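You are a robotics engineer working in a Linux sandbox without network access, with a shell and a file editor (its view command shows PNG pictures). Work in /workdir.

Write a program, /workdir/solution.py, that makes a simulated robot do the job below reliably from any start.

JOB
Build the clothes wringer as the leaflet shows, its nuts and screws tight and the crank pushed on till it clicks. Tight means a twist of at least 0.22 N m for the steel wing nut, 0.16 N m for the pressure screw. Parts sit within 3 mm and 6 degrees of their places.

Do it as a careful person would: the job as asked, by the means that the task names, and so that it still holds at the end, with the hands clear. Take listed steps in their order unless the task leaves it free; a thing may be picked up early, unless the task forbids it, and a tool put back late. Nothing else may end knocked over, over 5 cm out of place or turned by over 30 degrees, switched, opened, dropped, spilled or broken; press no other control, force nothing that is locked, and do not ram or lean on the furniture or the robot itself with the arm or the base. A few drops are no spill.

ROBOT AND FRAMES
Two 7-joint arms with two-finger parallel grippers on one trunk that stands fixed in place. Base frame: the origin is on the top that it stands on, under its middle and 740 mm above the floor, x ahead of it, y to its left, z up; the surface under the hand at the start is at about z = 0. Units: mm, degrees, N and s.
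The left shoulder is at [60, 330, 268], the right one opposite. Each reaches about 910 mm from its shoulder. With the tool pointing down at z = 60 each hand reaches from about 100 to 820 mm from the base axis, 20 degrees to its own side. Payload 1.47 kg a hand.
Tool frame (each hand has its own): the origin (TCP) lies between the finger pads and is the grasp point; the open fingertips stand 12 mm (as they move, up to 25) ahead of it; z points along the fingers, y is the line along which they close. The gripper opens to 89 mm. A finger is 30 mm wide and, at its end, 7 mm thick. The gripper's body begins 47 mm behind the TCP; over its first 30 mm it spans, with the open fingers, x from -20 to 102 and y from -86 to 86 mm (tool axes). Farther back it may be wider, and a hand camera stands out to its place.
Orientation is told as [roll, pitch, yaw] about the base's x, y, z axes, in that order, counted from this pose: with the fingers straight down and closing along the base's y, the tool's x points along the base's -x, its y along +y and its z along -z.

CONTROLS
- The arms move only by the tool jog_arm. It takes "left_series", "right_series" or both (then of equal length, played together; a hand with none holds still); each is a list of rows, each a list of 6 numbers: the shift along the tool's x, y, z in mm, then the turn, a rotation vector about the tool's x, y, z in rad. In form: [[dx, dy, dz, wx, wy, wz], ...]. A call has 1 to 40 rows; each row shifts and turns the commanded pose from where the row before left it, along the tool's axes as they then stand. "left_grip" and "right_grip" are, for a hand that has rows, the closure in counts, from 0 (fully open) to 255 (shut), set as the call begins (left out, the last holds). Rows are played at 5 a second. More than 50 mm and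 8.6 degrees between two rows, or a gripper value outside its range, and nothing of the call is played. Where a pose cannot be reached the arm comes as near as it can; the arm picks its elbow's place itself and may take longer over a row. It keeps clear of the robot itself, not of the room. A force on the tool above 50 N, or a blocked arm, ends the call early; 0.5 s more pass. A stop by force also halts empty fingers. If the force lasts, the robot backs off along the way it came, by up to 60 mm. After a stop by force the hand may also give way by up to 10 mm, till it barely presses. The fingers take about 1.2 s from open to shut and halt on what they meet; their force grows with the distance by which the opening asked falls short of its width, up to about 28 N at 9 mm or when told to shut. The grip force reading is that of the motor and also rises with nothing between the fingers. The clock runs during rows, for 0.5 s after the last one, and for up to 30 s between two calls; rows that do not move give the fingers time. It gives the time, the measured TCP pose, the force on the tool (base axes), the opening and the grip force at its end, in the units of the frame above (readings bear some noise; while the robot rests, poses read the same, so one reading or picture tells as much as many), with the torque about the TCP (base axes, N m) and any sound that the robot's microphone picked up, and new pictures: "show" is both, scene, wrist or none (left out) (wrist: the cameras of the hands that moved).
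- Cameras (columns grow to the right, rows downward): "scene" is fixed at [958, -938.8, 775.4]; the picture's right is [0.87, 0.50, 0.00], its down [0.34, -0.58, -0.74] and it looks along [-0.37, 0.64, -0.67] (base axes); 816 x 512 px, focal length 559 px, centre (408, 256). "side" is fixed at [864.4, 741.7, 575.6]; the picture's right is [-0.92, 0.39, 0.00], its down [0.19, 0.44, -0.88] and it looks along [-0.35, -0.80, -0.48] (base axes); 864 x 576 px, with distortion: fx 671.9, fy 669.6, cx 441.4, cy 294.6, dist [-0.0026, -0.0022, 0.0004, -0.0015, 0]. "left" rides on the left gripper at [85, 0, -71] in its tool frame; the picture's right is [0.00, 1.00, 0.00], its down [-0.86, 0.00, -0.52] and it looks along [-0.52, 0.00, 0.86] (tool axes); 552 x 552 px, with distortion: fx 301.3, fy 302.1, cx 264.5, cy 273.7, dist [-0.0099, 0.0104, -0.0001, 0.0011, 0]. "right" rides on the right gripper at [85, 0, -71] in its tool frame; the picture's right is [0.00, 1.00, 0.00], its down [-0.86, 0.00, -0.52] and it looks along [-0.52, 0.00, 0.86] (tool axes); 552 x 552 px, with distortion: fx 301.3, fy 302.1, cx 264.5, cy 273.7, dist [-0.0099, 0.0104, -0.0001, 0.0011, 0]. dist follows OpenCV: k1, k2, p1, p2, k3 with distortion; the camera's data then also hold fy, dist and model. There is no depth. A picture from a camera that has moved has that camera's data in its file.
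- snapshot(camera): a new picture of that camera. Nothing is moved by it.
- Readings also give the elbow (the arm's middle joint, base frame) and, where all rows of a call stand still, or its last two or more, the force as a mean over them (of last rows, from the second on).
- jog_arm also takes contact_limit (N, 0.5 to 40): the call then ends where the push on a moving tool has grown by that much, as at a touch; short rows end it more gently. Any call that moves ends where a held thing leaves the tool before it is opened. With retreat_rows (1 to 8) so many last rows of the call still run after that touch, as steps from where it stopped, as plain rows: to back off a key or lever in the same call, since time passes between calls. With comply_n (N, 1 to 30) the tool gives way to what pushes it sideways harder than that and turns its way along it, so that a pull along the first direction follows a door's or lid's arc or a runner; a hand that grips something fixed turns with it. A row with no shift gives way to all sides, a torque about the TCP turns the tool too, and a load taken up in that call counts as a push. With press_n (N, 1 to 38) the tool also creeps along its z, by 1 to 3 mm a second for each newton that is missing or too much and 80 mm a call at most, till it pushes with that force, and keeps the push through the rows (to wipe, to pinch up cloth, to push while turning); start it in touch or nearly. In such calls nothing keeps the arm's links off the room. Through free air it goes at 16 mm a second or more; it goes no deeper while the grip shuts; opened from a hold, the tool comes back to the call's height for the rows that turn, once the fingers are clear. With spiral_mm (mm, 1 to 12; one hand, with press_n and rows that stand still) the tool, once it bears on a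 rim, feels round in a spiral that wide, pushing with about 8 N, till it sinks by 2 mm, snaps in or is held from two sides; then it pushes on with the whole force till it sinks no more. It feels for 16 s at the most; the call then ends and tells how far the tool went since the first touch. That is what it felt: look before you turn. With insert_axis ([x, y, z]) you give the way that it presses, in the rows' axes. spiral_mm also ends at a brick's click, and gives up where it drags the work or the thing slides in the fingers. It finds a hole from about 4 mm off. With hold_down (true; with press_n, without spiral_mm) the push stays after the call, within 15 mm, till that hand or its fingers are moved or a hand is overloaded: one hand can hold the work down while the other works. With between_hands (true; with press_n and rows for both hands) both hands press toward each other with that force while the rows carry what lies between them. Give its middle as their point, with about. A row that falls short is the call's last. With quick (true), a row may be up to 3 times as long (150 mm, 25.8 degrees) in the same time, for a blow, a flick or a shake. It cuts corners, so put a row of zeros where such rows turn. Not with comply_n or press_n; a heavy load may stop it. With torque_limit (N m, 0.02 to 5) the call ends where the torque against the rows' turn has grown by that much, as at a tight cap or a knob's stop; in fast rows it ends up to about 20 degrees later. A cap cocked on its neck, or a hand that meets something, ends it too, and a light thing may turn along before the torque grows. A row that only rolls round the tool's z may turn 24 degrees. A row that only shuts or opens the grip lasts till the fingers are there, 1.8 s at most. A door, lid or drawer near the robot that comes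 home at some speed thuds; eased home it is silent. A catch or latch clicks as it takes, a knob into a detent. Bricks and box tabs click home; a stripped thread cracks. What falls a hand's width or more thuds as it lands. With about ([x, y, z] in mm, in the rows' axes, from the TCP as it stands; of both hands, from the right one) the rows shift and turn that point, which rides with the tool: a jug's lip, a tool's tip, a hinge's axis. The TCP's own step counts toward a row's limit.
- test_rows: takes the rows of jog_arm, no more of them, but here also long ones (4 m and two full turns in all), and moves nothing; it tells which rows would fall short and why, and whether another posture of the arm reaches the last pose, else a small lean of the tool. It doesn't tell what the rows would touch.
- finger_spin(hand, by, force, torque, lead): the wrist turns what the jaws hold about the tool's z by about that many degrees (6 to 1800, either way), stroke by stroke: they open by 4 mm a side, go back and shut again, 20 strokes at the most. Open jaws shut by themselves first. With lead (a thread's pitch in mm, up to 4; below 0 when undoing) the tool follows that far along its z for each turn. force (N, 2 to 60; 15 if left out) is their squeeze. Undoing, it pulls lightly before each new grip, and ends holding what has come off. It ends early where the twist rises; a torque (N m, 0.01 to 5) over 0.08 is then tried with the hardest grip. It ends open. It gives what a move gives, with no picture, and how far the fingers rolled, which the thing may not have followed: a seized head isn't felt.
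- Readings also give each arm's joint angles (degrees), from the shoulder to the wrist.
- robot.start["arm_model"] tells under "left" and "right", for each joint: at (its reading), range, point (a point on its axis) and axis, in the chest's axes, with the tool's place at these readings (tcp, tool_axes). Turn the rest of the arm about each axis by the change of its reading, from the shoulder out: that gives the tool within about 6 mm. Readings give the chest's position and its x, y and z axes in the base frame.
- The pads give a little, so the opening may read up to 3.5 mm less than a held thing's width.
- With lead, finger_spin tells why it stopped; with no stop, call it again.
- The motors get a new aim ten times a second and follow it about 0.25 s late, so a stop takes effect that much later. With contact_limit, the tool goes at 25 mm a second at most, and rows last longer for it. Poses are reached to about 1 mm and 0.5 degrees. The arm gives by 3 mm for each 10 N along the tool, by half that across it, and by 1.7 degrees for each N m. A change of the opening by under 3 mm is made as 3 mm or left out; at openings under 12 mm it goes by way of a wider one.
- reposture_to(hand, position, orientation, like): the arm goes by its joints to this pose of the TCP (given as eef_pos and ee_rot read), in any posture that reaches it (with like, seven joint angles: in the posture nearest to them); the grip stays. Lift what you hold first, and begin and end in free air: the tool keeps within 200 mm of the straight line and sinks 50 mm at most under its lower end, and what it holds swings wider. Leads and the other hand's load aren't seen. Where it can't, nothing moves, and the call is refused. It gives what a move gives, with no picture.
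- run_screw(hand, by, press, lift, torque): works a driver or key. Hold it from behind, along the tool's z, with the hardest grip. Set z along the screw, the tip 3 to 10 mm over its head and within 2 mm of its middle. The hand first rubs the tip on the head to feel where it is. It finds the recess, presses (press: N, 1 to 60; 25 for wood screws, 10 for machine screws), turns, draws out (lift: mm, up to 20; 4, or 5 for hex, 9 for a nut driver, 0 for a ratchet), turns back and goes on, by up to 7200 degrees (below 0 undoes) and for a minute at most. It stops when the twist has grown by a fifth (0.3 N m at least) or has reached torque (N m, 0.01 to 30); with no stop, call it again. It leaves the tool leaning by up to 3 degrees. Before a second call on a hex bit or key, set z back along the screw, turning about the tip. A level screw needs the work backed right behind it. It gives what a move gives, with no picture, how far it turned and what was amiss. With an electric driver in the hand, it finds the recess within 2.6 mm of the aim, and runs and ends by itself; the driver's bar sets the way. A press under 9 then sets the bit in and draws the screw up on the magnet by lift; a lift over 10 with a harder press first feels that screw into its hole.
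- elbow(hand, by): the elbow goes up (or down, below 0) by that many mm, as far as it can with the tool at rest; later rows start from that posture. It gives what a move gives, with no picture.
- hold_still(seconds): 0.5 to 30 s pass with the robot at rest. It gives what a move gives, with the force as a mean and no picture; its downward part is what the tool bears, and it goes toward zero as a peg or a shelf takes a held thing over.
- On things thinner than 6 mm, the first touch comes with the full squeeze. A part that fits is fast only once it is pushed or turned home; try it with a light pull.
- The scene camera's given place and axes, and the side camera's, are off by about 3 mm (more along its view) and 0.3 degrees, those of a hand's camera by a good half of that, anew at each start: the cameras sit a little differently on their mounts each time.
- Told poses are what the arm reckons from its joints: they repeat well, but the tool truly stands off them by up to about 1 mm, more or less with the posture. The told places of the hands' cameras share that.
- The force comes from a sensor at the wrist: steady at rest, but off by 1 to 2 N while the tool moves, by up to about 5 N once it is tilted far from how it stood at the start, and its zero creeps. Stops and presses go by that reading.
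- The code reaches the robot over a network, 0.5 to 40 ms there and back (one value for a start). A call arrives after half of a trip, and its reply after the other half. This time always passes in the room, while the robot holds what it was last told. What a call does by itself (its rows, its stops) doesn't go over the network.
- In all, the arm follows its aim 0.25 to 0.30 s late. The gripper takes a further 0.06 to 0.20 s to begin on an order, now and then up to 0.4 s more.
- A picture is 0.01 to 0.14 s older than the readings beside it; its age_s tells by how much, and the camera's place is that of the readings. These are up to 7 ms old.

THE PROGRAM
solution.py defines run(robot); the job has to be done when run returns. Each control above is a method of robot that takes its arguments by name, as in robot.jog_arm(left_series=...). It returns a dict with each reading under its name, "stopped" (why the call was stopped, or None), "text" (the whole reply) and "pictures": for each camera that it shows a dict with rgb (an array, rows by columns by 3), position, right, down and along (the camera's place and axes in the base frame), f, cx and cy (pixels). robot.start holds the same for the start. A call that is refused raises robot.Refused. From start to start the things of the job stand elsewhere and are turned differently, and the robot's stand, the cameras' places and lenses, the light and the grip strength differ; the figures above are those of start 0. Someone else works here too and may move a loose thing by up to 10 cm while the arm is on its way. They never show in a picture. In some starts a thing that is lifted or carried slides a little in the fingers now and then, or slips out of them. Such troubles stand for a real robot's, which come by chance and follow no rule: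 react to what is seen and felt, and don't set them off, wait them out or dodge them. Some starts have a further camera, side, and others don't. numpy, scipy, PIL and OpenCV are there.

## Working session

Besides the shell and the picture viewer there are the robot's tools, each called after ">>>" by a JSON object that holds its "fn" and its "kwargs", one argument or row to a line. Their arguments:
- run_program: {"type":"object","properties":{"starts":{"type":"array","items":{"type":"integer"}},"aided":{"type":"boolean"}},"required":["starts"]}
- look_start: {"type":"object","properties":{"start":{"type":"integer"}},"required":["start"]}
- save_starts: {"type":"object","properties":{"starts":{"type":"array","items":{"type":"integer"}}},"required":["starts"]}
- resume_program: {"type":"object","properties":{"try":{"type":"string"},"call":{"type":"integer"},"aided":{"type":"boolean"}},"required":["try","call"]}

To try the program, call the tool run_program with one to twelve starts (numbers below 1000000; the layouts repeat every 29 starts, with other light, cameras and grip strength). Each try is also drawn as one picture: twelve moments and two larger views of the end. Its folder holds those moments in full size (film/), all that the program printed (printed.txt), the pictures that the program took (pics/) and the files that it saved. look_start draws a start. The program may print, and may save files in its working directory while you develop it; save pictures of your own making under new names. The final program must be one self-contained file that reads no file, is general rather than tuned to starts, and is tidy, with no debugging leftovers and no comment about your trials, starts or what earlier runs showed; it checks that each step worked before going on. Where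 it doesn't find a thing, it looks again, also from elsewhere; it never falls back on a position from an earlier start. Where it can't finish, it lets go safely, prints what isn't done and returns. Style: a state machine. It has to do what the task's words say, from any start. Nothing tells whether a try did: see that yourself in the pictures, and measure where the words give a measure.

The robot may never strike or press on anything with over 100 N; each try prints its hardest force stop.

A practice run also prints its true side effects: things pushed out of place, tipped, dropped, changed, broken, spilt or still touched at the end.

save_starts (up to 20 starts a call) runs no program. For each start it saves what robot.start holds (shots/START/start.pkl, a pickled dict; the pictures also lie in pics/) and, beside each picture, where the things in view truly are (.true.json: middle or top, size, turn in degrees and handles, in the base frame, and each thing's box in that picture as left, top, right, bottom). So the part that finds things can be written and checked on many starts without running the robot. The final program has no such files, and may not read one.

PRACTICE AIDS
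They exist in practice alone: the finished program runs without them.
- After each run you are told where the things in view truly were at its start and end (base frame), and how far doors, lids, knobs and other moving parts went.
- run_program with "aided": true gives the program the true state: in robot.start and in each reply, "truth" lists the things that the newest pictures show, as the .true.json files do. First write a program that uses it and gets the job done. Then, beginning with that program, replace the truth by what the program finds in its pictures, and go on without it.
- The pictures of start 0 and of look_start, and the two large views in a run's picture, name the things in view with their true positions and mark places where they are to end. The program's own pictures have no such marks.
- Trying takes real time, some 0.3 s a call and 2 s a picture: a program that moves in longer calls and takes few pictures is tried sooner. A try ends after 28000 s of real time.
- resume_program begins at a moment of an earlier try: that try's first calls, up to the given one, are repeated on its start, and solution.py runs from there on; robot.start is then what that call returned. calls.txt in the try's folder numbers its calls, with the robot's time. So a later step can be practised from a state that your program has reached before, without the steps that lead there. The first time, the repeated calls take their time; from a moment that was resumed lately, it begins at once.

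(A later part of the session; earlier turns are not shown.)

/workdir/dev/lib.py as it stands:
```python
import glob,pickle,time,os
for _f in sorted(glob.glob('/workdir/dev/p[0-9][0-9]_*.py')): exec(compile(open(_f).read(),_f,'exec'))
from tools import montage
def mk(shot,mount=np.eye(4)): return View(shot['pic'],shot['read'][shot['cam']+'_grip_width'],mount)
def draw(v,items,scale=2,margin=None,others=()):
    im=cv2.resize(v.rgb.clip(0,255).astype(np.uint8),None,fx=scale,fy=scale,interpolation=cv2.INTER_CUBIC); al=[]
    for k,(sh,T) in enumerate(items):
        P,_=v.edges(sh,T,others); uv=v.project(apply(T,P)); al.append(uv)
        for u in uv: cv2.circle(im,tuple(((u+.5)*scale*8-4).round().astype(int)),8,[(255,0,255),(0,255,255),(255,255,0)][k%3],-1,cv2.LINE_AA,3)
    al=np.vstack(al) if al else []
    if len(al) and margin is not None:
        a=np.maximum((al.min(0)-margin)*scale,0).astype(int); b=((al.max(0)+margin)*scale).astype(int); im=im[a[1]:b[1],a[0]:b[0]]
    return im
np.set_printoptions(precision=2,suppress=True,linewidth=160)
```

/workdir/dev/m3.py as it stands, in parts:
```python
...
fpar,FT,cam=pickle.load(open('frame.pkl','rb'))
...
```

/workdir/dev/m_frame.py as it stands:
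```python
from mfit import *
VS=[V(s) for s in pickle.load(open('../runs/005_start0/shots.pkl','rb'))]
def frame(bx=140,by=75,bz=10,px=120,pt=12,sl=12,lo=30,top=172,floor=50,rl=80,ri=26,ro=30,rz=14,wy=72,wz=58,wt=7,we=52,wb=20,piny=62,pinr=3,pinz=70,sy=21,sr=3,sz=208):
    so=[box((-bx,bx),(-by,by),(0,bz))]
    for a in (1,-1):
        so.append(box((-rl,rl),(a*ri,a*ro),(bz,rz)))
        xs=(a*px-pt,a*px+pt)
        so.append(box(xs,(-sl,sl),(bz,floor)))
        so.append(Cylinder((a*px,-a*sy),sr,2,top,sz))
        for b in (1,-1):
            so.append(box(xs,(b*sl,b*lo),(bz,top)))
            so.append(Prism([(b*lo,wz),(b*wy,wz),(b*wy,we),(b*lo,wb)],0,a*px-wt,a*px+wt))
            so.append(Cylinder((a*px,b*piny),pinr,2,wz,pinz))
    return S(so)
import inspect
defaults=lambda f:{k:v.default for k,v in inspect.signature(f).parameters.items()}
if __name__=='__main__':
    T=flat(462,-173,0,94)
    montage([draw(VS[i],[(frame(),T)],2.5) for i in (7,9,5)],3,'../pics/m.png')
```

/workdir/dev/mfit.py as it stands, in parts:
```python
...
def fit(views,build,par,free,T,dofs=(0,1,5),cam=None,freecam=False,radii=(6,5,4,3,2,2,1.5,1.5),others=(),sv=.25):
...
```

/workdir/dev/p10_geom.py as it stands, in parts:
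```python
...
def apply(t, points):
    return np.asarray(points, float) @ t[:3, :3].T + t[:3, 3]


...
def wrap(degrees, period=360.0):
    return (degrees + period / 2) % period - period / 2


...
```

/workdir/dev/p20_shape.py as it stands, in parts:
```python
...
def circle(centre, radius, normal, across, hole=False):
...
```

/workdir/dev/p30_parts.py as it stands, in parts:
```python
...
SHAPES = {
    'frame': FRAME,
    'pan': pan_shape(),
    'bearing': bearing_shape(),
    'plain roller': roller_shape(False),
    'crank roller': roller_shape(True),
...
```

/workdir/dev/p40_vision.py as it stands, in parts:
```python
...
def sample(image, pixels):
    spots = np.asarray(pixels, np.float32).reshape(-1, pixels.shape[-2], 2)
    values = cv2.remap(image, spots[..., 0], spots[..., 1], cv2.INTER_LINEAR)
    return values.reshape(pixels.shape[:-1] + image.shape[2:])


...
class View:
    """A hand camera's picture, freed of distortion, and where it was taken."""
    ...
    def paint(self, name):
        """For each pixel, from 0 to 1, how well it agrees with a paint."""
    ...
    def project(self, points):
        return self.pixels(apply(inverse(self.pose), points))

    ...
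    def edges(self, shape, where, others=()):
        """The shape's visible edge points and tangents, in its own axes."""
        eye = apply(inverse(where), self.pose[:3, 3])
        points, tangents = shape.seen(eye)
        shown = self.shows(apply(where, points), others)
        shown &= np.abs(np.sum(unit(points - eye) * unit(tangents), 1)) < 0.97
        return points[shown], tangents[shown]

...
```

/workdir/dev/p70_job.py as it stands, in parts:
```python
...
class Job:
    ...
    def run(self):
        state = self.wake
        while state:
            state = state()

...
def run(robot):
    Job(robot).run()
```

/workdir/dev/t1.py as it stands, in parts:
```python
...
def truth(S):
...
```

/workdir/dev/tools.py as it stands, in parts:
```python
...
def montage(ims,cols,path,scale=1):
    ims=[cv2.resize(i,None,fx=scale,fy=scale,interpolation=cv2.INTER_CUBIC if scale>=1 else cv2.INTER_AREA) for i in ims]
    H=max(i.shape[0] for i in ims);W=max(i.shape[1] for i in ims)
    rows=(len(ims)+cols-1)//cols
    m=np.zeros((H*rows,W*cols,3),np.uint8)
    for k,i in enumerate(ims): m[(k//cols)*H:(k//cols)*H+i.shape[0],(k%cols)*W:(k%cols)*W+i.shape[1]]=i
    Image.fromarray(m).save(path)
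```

>>> {"fn": "run_program", "kwargs": {
  "starts": [0]
}}

```text
start 0: the program ran to its end; ended at 140 s after 66 calls; force stops 0; side effects: wringer bearing is still touched; picture: runs/010_start0/film.png
truly, at the start (base frame, mm): wringer frame middle [462.0, -173.0, 104.0], turned 94.0 degrees; drip pan middle [535.0, 45.0, 14.0], turned -178.0 degrees; plain roller middle [525.0, -376.0, 24.0], turned 90.0 degrees; crank roller middle [525.0, -448.0, 24.0], turned 90.0 degrees; brass bearing middle [640.0, -515.0, 14.0], turned 90.0 degrees; saddle block middle [508.0, -512.0, 18.0], turned -130.0 degrees; coil spring middle [605.0, -167.0, 16.0], turned 88.0 degrees; feed board middle [553.0, -598.0, 21.0], turned 12.0 degrees; brass bearing middle [565.0, -515.0, 14.0], turned 90.0 degrees; saddle block middle [387.0, -511.0, 18.0], turned 114.0 degrees; coil spring middle [665.0, -169.0, 16.0], turned 88.0 degrees; feed board middle [569.0, 269.0, 22.0], turned 178.0 degrees; pressure bar middle [532.0, 114.0, 20.0], turned -178.0 degrees; top beam middle [530.0, 183.0, 22.0], turned -178.0 degrees; steel wing nut middle [661.0, -281.0, 14.0], turned 88.0 degrees; pressure screw middle [603.0, -279.0, 29.0], turned 88.0 degrees
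truly, at the end (base frame, mm): wringer frame middle [462.0, -173.0, 104.0], turned 94.0 degrees; drip pan middle [463.0, -173.0, 22.0], turned -87.0 degrees; plain roller middle [525.0, -376.0, 24.0], turned 90.0 degrees; crank roller middle [525.0, -448.0, 24.0], turned 90.0 degrees; brass bearing middle [640.0, -515.0, 14.0], turned 90.0 degrees; saddle block middle [508.0, -512.0, 18.0], turned -130.0 degrees; coil spring middle [605.0, -167.0, 16.0], turned 88.0 degrees; feed board middle [553.0, -598.0, 21.0], turned 12.0 degrees; brass bearing middle [590.0, -497.0, 14.0], turned 89.0 degrees; saddle block middle [387.0, -511.0, 18.0], turned 114.0 degrees; coil spring middle [665.0, -169.0, 16.0], turned 88.0 degrees; feed board middle [569.0, 269.0, 22.0], turned 178.0 degrees; pressure bar middle [532.0, 114.0, 20.0], turned -178.0 degrees; top beam middle [530.0, 183.0, 22.0], turned -178.0 degrees; steel wing nut middle [661.0, -281.0, 14.0], turned 88.0 degrees; pressure screw middle [603.0, -279.0, 29.0], turned 88.0 degrees
like 0.16
    fit v5 frame d [25.51  4.11  1.19  0.15  0.06 -3.04] like 0.50
    fit v5 frame d [-10.77  -1.93  -0.05   0.03  -0.02   0.17] like 0.04
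[5 t=10 r=42] survey: drip pan 
[25 t=67 r=260] choose: drip pan 
[25 t=67 r=260] pick: drip pan ('right', array([-22.  ,   0.  ,  21.58]), 0.0, 0.0)
    fit v27 pan d [ 0.1  -1.87  0.26 -0.33  0.32 -1.04] like 0.61
    fit v29 pan d [ 0.07 -2.08  0.04 -0.31  0.25 -0.91] like 0.54
  width 50.0 force [-0.18 -0.1   6.25 -0.18 -0.45 -0.07]
[38 t=92 r=372] carry: drip pan 
    fit v40 pan d [-0.64 -1.82 -0.62  0.51 -1.19 -0.15] like 0.51
    fit v40 frame d [0. 0. 0. 0. 0. 0.] like -1.00
    fit v42 pan d [-0.56  0.65 -2.02  0.07  0.96  0.31] like 0.55
    fit v42 frame d [0. 0. 0. 0. 0. 0.] like -1.00
[42 t=99 r=410] insert: drip pan 
  lift 172 felt [ 0.16 -0.39  0.57  0.07  0.01  0.  ] off [-0.51  0.57 -0.37]
  lift 170 felt [-0.15 -0.25  0.72  0.02 -0.04  0.  ] off [-0.21 -0.23 -0.67]
  lift 168 felt [-0.26 -0.35  0.69  0.05 -0.05  0.  ] off [-0.31  0.07 -0.47]
   #55 jog_arm stopped in row 5 (right hand): the force on the tool changed by as much as was asked; the commanded pose now lies on the row's line, as far along as the tool got []
  end stopped in row 5 (right hand): the force on the tool changed by as much as was asked; the commanded pose now lies on the row's line, as far along as the tool got felt [ 0.09 -0.61  2.13  0.29  0.05 -0.02] off [ 1.99 -0.13  2.63]
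[58 t=128 r=548] check: drip pan 
    fit v59 pan d [-1.23 -0.27 -0.44 -0.02  0.3  -0.36] like 0.50
  seat [-1.23 -0.27 17.26] (1.334894910486665, 0.471638651938984) 0.502587431889723
[59 t=128 r=550] choose: right bearing 
[59 t=128 r=551] pick: right bearing ('right', array([  0.  , -15.  ,  25.45]), 0.0, 51.0)
    fit v62 bearing d [ 0.47  1.43 -1.43  0.3  -0.09  0.24] like 0.54
    fit v64 bearing d [ 0.46  1.31 -1.22  0.15 -0.2   0.21] like -0.02
   #66 jog_arm stopped in row 6 (right hand): the force on the tool changed by as much as was asked; the commanded pose now lies on the row's line, as far along as the tool got []
Traceback (most recent call last):
  File "solution.py", line 1290, in run
    EXTRA(job) if 'EXTRA' in globals() else job.run()
                                            ~~~~~~~^^
  File "solution.py", line 1043, in run
    state = state()
  File "solution.py", line 1268, in g
    return f(s)
  File "solution.py", line 1116, in pick
    raise Setback('touched')
<run_path>.Setback: touched
END calls 66 t 140.1 real 599
```

```bash
cd /workdir/dev; cat >> lib.py <<'E'
def view(run,no):
    d=pickle.load(open(f'/workdir/runs/{run}/v{no:04d}.pkl','rb')); return View(d['pic'],d['opening'],d['mount'])
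def fits(run): return pickle.load(open(f'/workdir/runs/{run}/fits.pkl','rb'))
def shown(run,no,scale=2,margin=None,plain=False):
    v=view(run,no); im=cv2.resize(v.rgb.clip(0,255).astype(np.uint8),None,fx=scale,fy=scale,interpolation=cv2.INTER_CUBIC); al=[]
    for k,f in enumerate([f for f in fits(run) if f['no']==no and f['kind'] in SHAPES]):
        P,_=v.edges(SHAPES[f['kind']],f['where'],[(SHAPES[a],b) for a,b in f['others'] if a in SHAPES]); uv=v.project(apply(f['where'],P))
        if f['kind']!='frame' or not al: al.append(uv)
        if not plain:
          for u in uv: cv2.circle(im,tuple(((u+.5)*scale*8-4).round().astype(int)),8,[(255,0,255),(0,255,255),(255,255,0)][k%3],-1,cv2.LINE_AA,3)
    al=np.vstack(al) if al else []
    if len(al) and margin is not None:
        a=np.maximum((al.min(0)-margin)*scale,0).astype(int); b=((al.max(0)+margin)*scale).astype(int); im=im[a[1]:b[1],a[0]:b[0]]
    cv2.putText(im,f'{run[4:]} {no}',(3,14),0,.5,(255,255,0),1)
    return im
E
cat > show.py <<'E'
from lib import *
import argparse
a=argparse.ArgumentParser(); a.add_argument('items',nargs='+'); a.add_argument('-s',type=float,default=1); a.add_argument('-m',type=float); a.add_argument('-c',type=int,default=3); a.add_argument('-p',action='store_true'); a=a.parse_args()
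ims=[]
for it in a.items:
    r,ns=it.split(':')
    for n in ns.split(','): ims.append(shown(r,int(n),a.s,a.m,a.p))
montage(ims,a.c,'/workdir/pics/m.png')
E
python show.py 010_start0:40,42,59,64 -s 1.3 -c 2; sed -n '1,70p' ../runs/010_start0/calls.txt | awk '{printf "%s:%s%s ",$1,$2,substr($4,1,1)}'
```

```text
1:1.4j 2:3.0j 3:6.7r 4:9.8r 5:9.8s 6:14.1j 7:18.3j 8:18.3s 9:22.5j 10:22.6s 11:28.4j 12:28.4s 13:34.3j 14:34.3s 15:40.8j 16:44.2j 17:44.2s 18:48.5j 19:48.5s 20:54.3j 21:54.3s 22:60.3j 23:60.3s 24:67.2j 25:67.2s 26:75.9j 27:75.9s 28:78.0j 29:78.0s 30:79.1j 31:81.3j 32:82.5j 33:83.7j 34:84.8j 35:86.0j 36:87.2j 37:90.0j 38:91.5j 39:97.1j 40:97.1s 41:98.8j 42:98.9s 43:100.2j 44:101.4j 45:102.5j 46:103.7j 47:104.9j 48:106.1j 49:107.1j 50:108.9j 51:110.5j 52:112.0j 53:120.6j 54:121.4j 55:123.0j 56:124.2j 57:125.8j 58:127.6j 59:127.6s 60:134.0j 61:135.2j 62:135.2s 63:137.3j 64:137.3s 65:138.4j 66:140.1j 
```

View /workdir/pics/m.png

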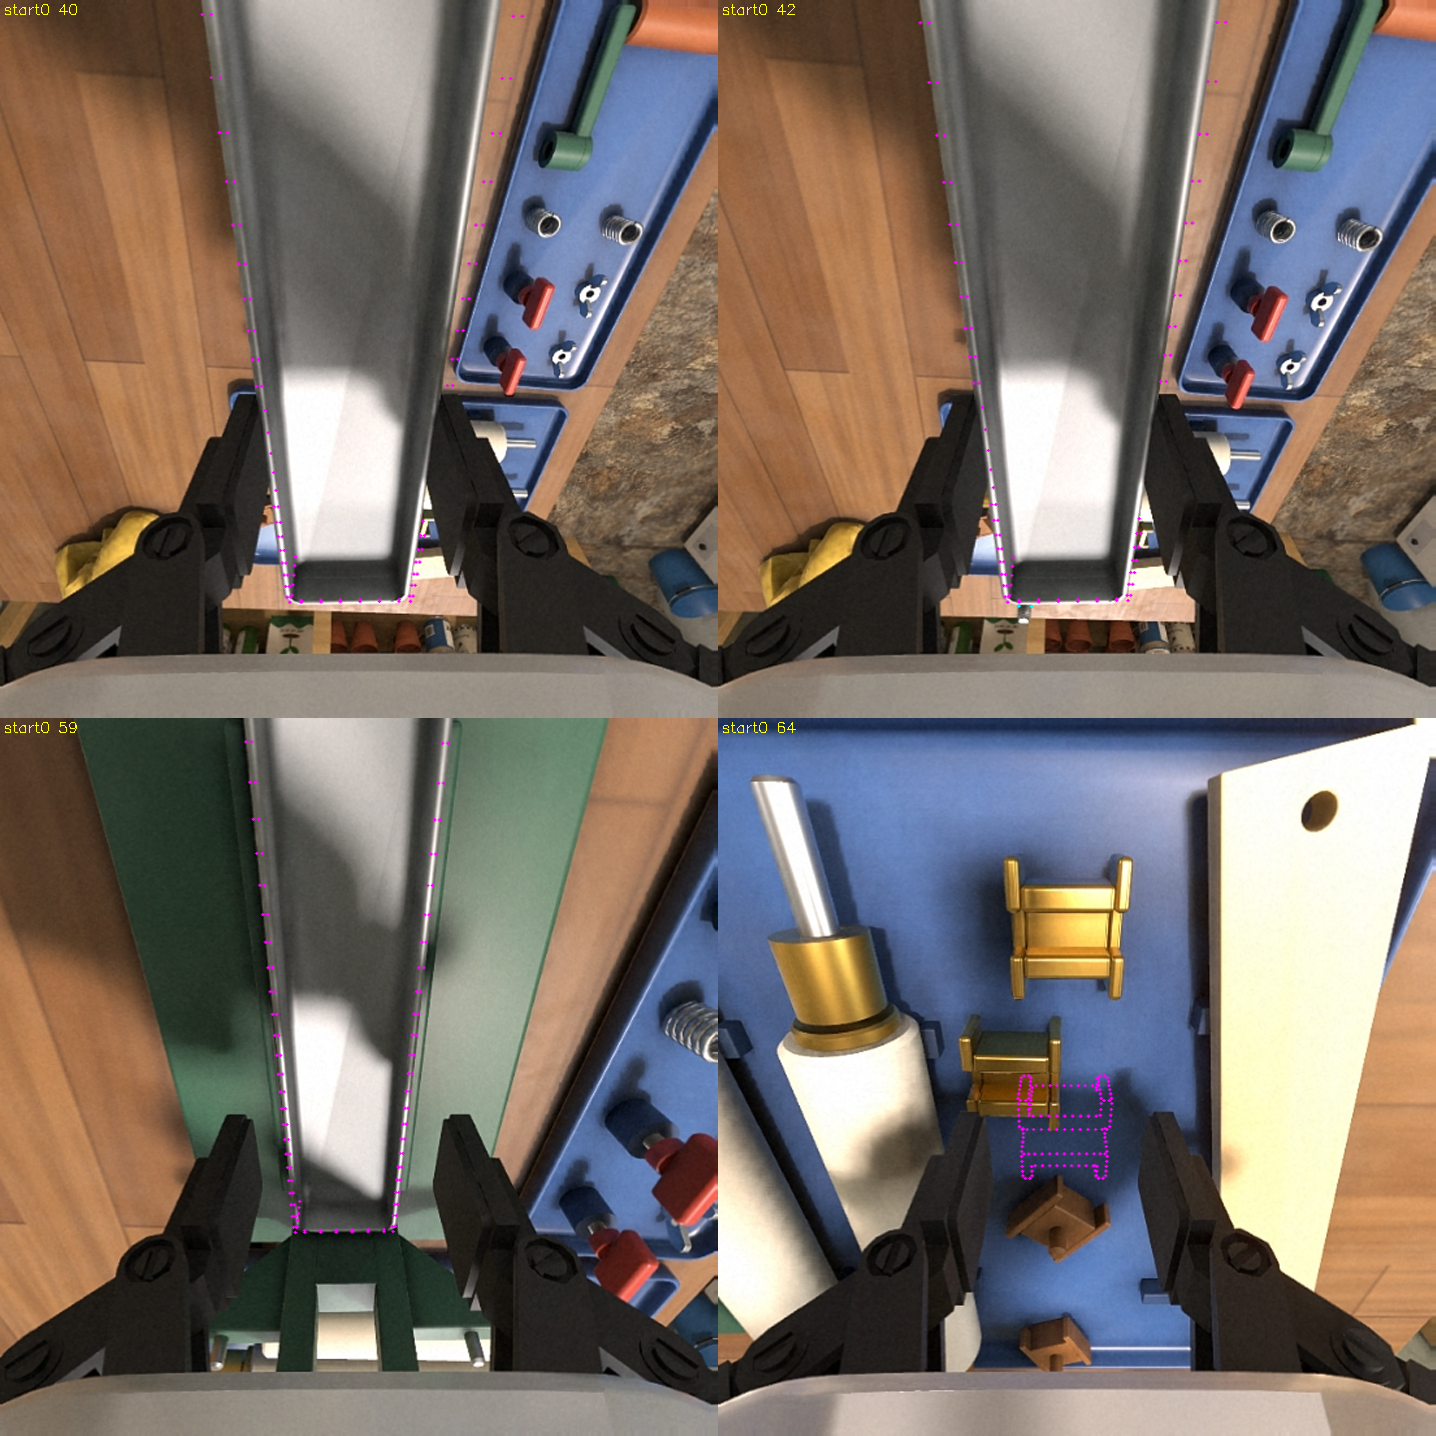

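```bash
cd /workdir/runs; for r in 005_start0 006_start0 007_start0 008_start0 009_start1 009_start5 009_start10 009_start26 010_start0; do echo $r $(tail -1 $r/calls.txt) $(stat -c '%w %y' $r/solution.py | cut -c12-19) $(stat -c '%y' $r/calls.txt| cut -c12-19) $(stat -c '%y' $r/film.png| cut -c12-19); done; cd ../dev; cat > m6.py <<'E'
from m3 import *
import m_frame
vs=[VS[i] for i in list(range(14))+[40]]
for init in (dict(bz=12,rz=17,ri=26.5,ro=30),dict(bz=10,rz=15),dict(bz=12,rz=20,ri=26,ro=29)):
    p,T=fit(vs,m_frame.frame,{**fpar,**init},['bz','rz','ri','ro','rl','bx','by'],FT,cam=cam,radii=(3,2,2,1.5),sv=.25)
montage([draw(VS[i],[(m_frame.frame(**fpar),FT)],1.4) for i in (0,3,9,40)],2,'../pics/m.png')
E
python m6.py
```

```text
005_start0 132 144.7 s snapshot 15:37:07 00:00:00 00:00:00
006_start0 45 53.6 s snapshot 15:51:06 00:00:00 00:00:00
007_start0 45 50.6 s test_rows 15:57:42 00:00:00 00:00:00
008_start0 46 22.2 s snapshot 16:07:14 00:00:00 00:00:00
009_start1 25 29.6 s snapshot 16:14:39 00:00:00 00:00:00
009_start5 25 29.4 s snapshot 16:13:44 00:00:00 00:00:00
009_start10 25 30.4 s snapshot 16:14:36 00:00:00 00:00:00
009_start26 25 21.2 s snapshot 16:13:48 00:00:00 00:00:00
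010_start0 66 140.1 s jog_arm 16:39:50 00:00:00 00:00:00
{'bz': 8.6, 'rz': 13.88, 'ri': 27.08, 'ro': 30.49, 'rl': 89.93, 'bx': 140.57, 'by': 74.39}
pose [ 461.48 -172.86    0.  ] 93.66 0.0 med res 0.47
{'bz': 7.56, 'rz': 13.46, 'ri': 27.39, 'ro': 31.13, 'rl': 90.05, 'bx': 140.71, 'by': 74.53}
pose [ 461.44 -172.9     0.  ] 93.66 0.0 med res 0.39
{'bz': 11.68, 'rz': 18.48, 'ri': 26.95, 'ro': 30.02, 'rl': 89.56, 'bx': 140.37, 'by': 74.14}
pose [ 461.47 -172.77    0.  ] 93.66 0.0 med res 0.44
```

View /workdir/pics/m.png

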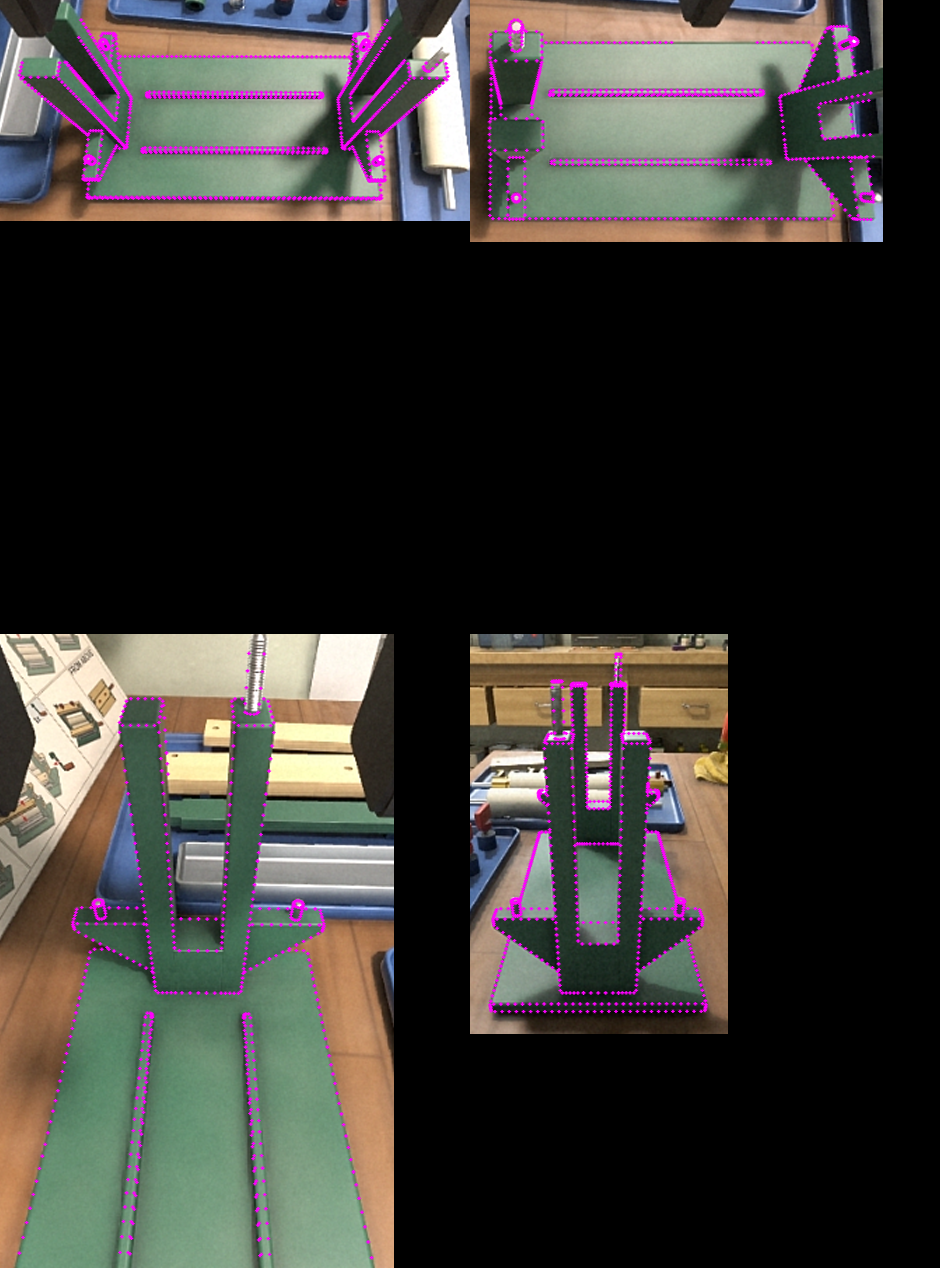

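```bash
cd /workdir/dev; cat > t7.py <<'E'
from t1 import *
def ortho(v,c,hs,z,cell=1.):
    ax=np.arange(-hs[0],hs[0],cell); ay=np.arange(-hs[1],hs[1],cell)
    g=np.dstack([*np.meshgrid(c[0]+ax,c[1]+ay),np.full((len(ay),len(ax)),z)]); return v.project(g),g
ims=[]
for s in (1,5,6,7,10,14,15,22,23):
    S=pickle.load(open(f'../runs/009_start{s}/shots.pkl','rb')); tr=truth(S); F=[T for k,T,_ in tr if k=='frame'][0]; vs=[mk(x) for x in S]; o=[]
    for i,c in ((2,(520,F[1,3]+330)),(3,(520,F[1,3]-330)),(4,(630,F[1,3]))):
        v=vs[i]; px,g=ortho(v,c,(230,230),14); m=(sample(v.paint('blue'),px)>.5).astype(np.uint8)
        m=cv2.morphologyEx(m,cv2.MORPH_CLOSE,np.ones((3,3))); m=cv2.morphologyEx(m,cv2.MORPH_OPEN,np.ones((2,2)))
        cs,_=cv2.findContours(m,cv2.RETR_EXTERNAL,cv2.CHAIN_APPROX_NONE); r=cv2.minAreaRect(max(cs,key=lambda c:cv2.contourArea(cv2.convexHull(c))))
        a=wrap(r[2],90); sz=r[1] if abs(wrap(r[2],180))<45 else r[1][::-1]
        o.append((round(r[0][0]-230+c[0]-F[0,3]),round(r[0][1]-230+c[1]-F[1,3]),round(sz[0]),round(sz[1]),round(a)))
        if s in(5,6): ims.append(sample(v.rgb,px).astype(np.uint8))
    print(s,o)
montage(ims,3,'../pics/m.png')
E
python t7.py
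```

```text
1 [(80, 322, 329, 281, 0), (86, -302, 330, 279, 0), (187, 10, 125, 290, 3)]
5 [(66, 304, 331, 283, 2), (84, -320, 328, 278, -4), (180, -7, 123, 288, 0)]
6 [(94, 328, 335, 286, 4), (70, -318, 330, 279, 3), (191, 7, 125, 289, -4)]
7 [(70, 320, 332, 281, 0), (94, -314, 327, 276, -1), (173, 5, 123, 286, 3)]
10 [(68, 315, 328, 279, 1), (86, -324, 330, 280, -4), (186, 0, 124, 289, 0)]
14 [(60, 302, 336, 285, 1), (60, -324, 328, 277, 0), (179, -2, 124, 288, 3)]
15 [(68, 308, 329, 282, 0), (47, -341, 333, 280, 9), (182, -5, 125, 290, 0)]
22 [(72, 306, 330, 281, 0), (74, -312, 327, 277, 0), (174, 0, 124, 287, 0)]
23 [(95, 298, 334, 285, 0), (73, -320, 331, 280, -4), (199, -2, 124, 290, -1)]
```

View /workdir/pics/m.png

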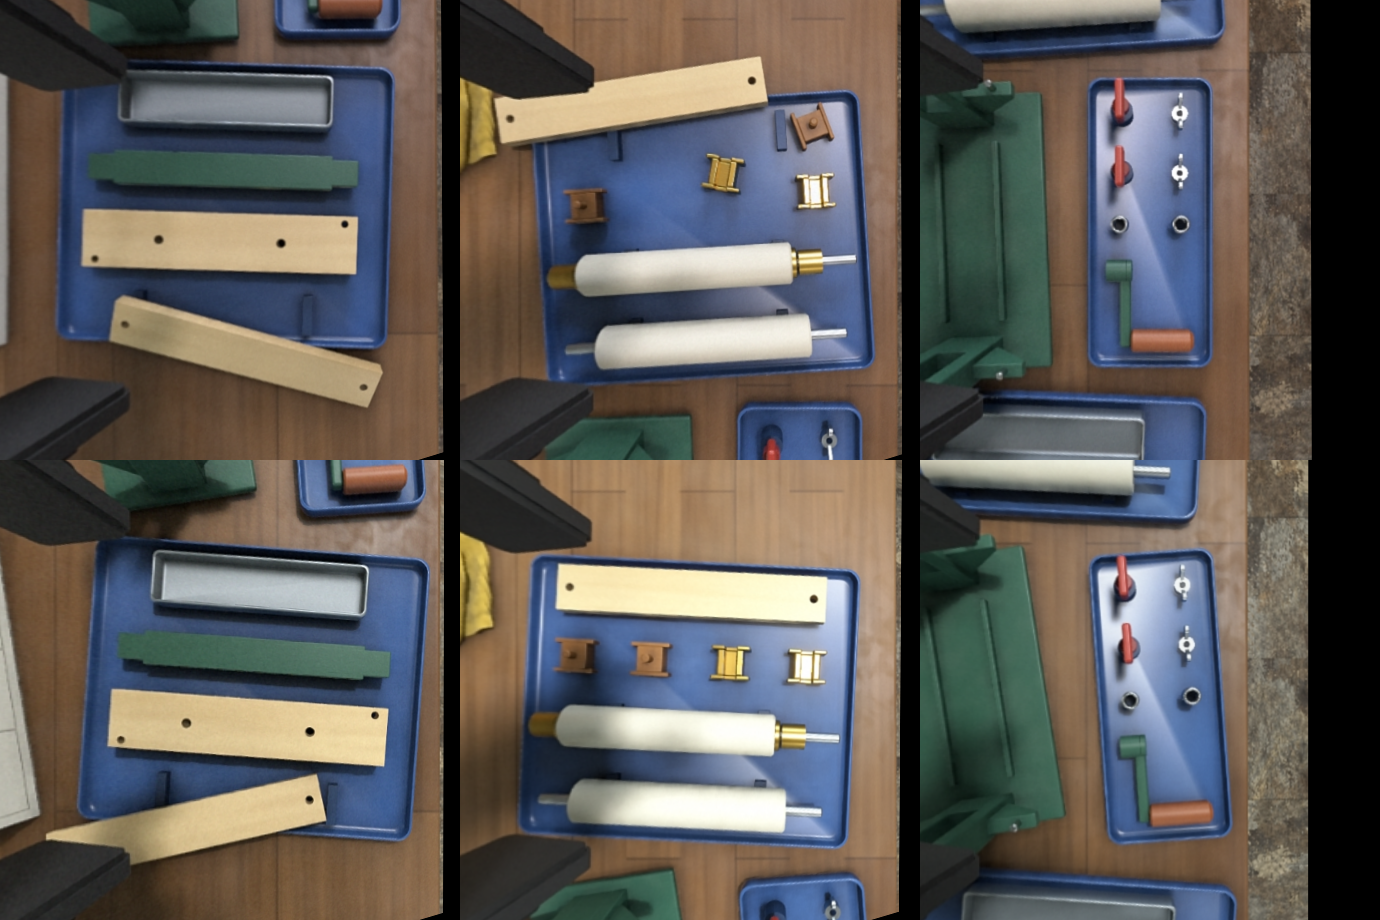

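```bash
cd /workdir; ls; ls dev runs; wc -l dev/p*.py; cat dev/p10_geom.py dev/p20_shape.py
```

```text
dev
pics
runs
shots
solution.py
start0
tab.py
dev:
build.py
ex1.py
ex2.py
ex_base.py
frame.pkl
lib.py
m2.py
m3.py
m4.py
m5.py
m6.py
m_frame.py
mfit.py
p10_geom.py
p20_shape.py
p30_parts.py
p40_vision.py
p50_arm.py
p60_plan.py
p70_job.py
show.py
t1.py
t2.py
t3.py
t4.py
t5.py
t6.py
t7.py
tail.py
tools.py

runs:
003_start0
004_start0
005_start0
006_start0
007_start0
008_start0
009_start1
009_start10
009_start14
009_start15
009_start16
009_start22
009_start23
009_start26
009_start5
009_start6
009_start7
009_start8
010_start0
   73 dev/p10_geom.py
  136 dev/p20_shape.py
  130 dev/p30_parts.py
  254 dev/p40_vision.py
  189 dev/p50_arm.py
  226 dev/p60_plan.py
  166 dev/p70_job.py
 1174 total
import functools
import itertools
from dataclasses import dataclass

import cv2
import numpy as np
from scipy import fft
from scipy.spatial.transform import Rotation

X, Y, Z = np.eye(3)
DOWN = np.diag([-1.0, 1.0, -1.0])


# ---------------------------------------------------------------- poses

def rot(axis, degrees):
    return Rotation.from_rotvec(np.radians(degrees) * np.asarray(axis, float)).as_matrix()


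def pose(position=(0, 0, 0), rotation=None):
    result = np.eye(4)
    result[:3, 3] = position
    if rotation is not None:
        result[:3, :3] = rotation
    return result


def flat(x, y, z, yaw):
    return pose((x, y, z), rot(Z, yaw))


def inverse(t):
    return pose(-t[:3, :3].T @ t[:3, 3], t[:3, :3].T)


def apply(t, points):
    return np.asarray(points, float) @ t[:3, :3].T + t[:3, 3]


def shifted(t, offset):
    return pose(t[:3, 3] + offset, t[:3, :3])


def twist(step):
    """The pose for a small shift (mm) and turn (rad)."""
    return pose(step[:3], Rotation.from_rotvec(step[3:]).as_matrix())


def untwist(t):
    return np.r_[t[:3, 3], Rotation.from_matrix(t[:3, :3]).as_rotvec()]


def yaw_of(t):
    return float(np.degrees(np.arctan2(t[1, 0], t[0, 0])))


def tilt_of(t):
    return float(np.degrees(np.arccos(np.clip(t[2, 2], -1, 1))))


def wrap(degrees, period=360.0):
    return (degrees + period / 2) % period - period / 2


def gap(a, b):
    """Distance (mm) and angle (degrees) between two poses."""
    step = untwist(inverse(a) @ b)
    return float(np.linalg.norm(step[:3])), float(np.degrees(np.linalg.norm(step[3:])))


def unit(v):
    v = np.asarray(v, float)
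    return v / np.maximum(np.linalg.norm(v, axis=-1, keepdims=True), 1e-9)
# ---------------------------------------------------------------- solid models

class Prism:
    """A convex outline, drawn in the two axes that follow `axis`, pulled out along it."""

    def __init__(self, outline, axis, low, high, paint=None):
        outline = np.asarray(outline, float)
        side = np.roll(outline, -1, 0) - outline
        if np.sum(outline[:, 0] * side[:, 1] - outline[:, 1] * side[:, 0]) < 0:
            outline = outline[::-1]
            side = np.roll(outline, -1, 0) - outline
        self.along, self.across = np.eye(3)[axis], np.eye(3)[[(axis + 1) % 3, (axis + 2) % 3]]
        self.low, self.high, self.paint = min(low, high), max(low, high), paint
        self.ring = outline @ self.across
        self.walls = unit(np.c_[side[:, 1], -side[:, 0]]) @ self.across
        self.normals = np.vstack([self.walls, -self.along, self.along])
        self.offsets = np.r_[np.sum(self.walls * self.ring, 1), -self.low, self.high]
        self.corners = np.vstack([self.ring + self.along * self.low, self.ring + self.along * self.high])

    def edges(self, spacing):
        """Rows of a point, the piece of edge that it stands for and the normals of the faces that meet there."""
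        count = len(self.ring)
        for i in range(count):
            j = (i + 1) % count
            yield self.line(i, i + count, self.walls[i - 1], self.walls[i], spacing)
            yield self.line(i, j, self.walls[i], -self.along, spacing)
            yield self.line(i + count, j + count, self.walls[i], self.along, spacing)

    def line(self, i, j, first, second, spacing):
        a, b = self.corners[i], self.corners[j]
        length = np.linalg.norm(b - a)
        count = max(1, int(round(length / min(spacing, max(length / 5, 1.5)))))
        points = a + np.outer((np.arange(count) + 0.5) / count, b - a)
        return np.hstack([points, np.tile(np.r_[(b - a) / count, first, second], (count, 1))])

    def outline(self, eye, spacing):
        return np.zeros((0, 12))

    def inner(self):
        """Points well inside, more of them in a larger solid."""
        middle, size = self.corners.mean(0), np.sort(np.ptp(self.corners, axis=0))
        count = int(np.clip(size[1] * size[2] / 120, 2, 40))
        mix = np.random.default_rng(0).dirichlet(np.full(len(self.corners), 1.5 / len(self.corners)), count)
        return middle + 0.7 * (mix @ self.corners - middle)


class Cylinder(Prism):
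    def __init__(self, centre, radius, axis, low, high, paint=None, rims=(True, True)):
        angles = np.arange(16) * np.pi / 8
        super().__init__(np.asarray(centre) + radius * np.c_[np.cos(angles), np.sin(angles)], axis, low, high, paint)
        self.centre, self.radius, self.rims = np.asarray(centre, float) @ self.across, radius, rims

    def edges(self, spacing):
        for height, sign, shown in zip((self.low, self.high), (-1, 1), self.rims):
            if shown:
                yield circle(self.centre + self.along * height, self.radius, self.along * sign, self.across)

    def outline(self, eye, spacing):
        """The two lines along which the round wall turns away from the eye."""
        toward = eye - self.centre - self.along * (eye @ self.along)
        sine = min(self.radius / max(np.linalg.norm(toward), 1e-6), 0.999)
        toward = unit(toward)
        length = self.high - self.low
        count = max(2, int(round(length / min(spacing, max(length / 5, 1.5)))))
        heights = self.low + (np.arange(count) + 0.5) / count * length
        rows = []
        for sign in (-1, 1):
            out = toward * sine + sign * np.cross(self.along, toward) * np.sqrt(1 - sine ** 2)
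            points = self.centre + out * self.radius + np.outer(heights, self.along)
            rows.append(np.hstack([points, np.tile(np.r_[self.along * length / count, out, toward], (count, 1))]))
        return np.vstack(rows)


def circle(centre, radius, normal, across, hole=False):
    count = int(np.clip(radius * 3, 12, 24))
    angles = (np.arange(count) + 0.5) * 2 * np.pi / count
    out = np.c_[np.cos(angles), np.sin(angles)] @ across
    face = np.tile(normal, (count, 1))
    pieces = np.cross(face, out) * 2 * np.pi * radius / count
    return np.hstack([centre + radius * out, pieces, face if hole else out, face])


def box(xs, ys, zs, paint=None):
    return Prism([(xs[0], ys[0]), (xs[1], ys[0]), (xs[1], ys[1]), (xs[0], ys[1])], 2, zs[0], zs[1], paint)


def hole(x, y, z, radius, facing=1):
    return circle(np.array([x, y, z], float), radius, Z * facing, np.eye(3)[:2], hole=True)


class Shape:
    """A union of convex solids, with points along its true edges."""

    def __init__(self, solids, marks=(), spacing=8.0):
        self.solids, self.spacing = solids, spacing
        self.normals = np.vstack([s.normals for s in self.solids])
        self.offsets = np.concatenate([s.offsets for s in self.solids])
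        self.starts = np.cumsum([0] + [len(s.offsets) for s in self.solids[:-1]])
        self.corners = np.vstack([s.corners for s in self.solids])
        self.low, self.high = self.corners.min(0), self.corners.max(0)
        rows = np.vstack([edge for s in solids for edge in s.edges(spacing)])
        self.skin = np.vstack([self.corners, rows[:, :3]] + [s.outline(eye, spacing)[:, :3] for s in solids
                                                            for eye in 1e4 * np.eye(3)])
        filled = sum(self.contains(rows[:, :3] + 0.4 * (a * rows[:, 6:9] + b * rows[:, 9:]), 0.0).astype(int)
                     for a, b in ((1, 1), (1, -1), (-1, 1)))
        concave = filled == 2
        rows[concave, 6:] = np.tile(rows[concave, 6:9], 2)
        self.rows = np.vstack([rows[filled % 2 == 0], *marks])
        painted = [(s.paint, point) for s in solids if s.paint for point in s.inner()]
        self.paints = np.array([paint for paint, _ in painted])
        self.inner = np.array([point for _, point in painted]).reshape(-1, 3)

    def depth(self, points):
        """How far each point lies outside the shape, by the nearest face plane; negative inside."""
        return np.maximum.reduceat(points @ self.normals.T - self.offsets, self.starts, axis=1).min(1)

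    def contains(self, points, margin):
        return self.depth(points) < margin

    def blocks(self, eye, points, margin=-0.25):
        """Whether the shape, grown by the margin, stands between the eye and each point."""
        rate = (points - eye) @ self.normals.T
        room = self.offsets + margin - self.normals @ eye
        cross = room / np.where(np.abs(rate) < 1e-9, 1e-9, rate)
        enter = np.maximum.reduceat(np.where(rate <= -1e-9, cross, 0.0), self.starts, axis=1)
        leave = np.minimum.reduceat(np.where(rate > -1e-9, cross, 1.0), self.starts, axis=1)
        return (enter < np.minimum(leave, 1.0)).any(1)

    def seen(self, eye):
        """Points and tangents of the edges that face an eye given in the shape's own axes."""
        rows = np.vstack([self.rows] + [s.outline(eye, self.spacing) for s in self.solids])
        sight = unit(eye - rows[:, :3])
        facing = np.maximum(np.sum(sight * rows[:, 6:9], 1), np.sum(sight * rows[:, 9:], 1))
        rows = rows[facing > 0.08]
        rows = rows[~self.blocks(eye, rows[:, :3])]
        return rows[:, :3], rows[:, 3:6]
```

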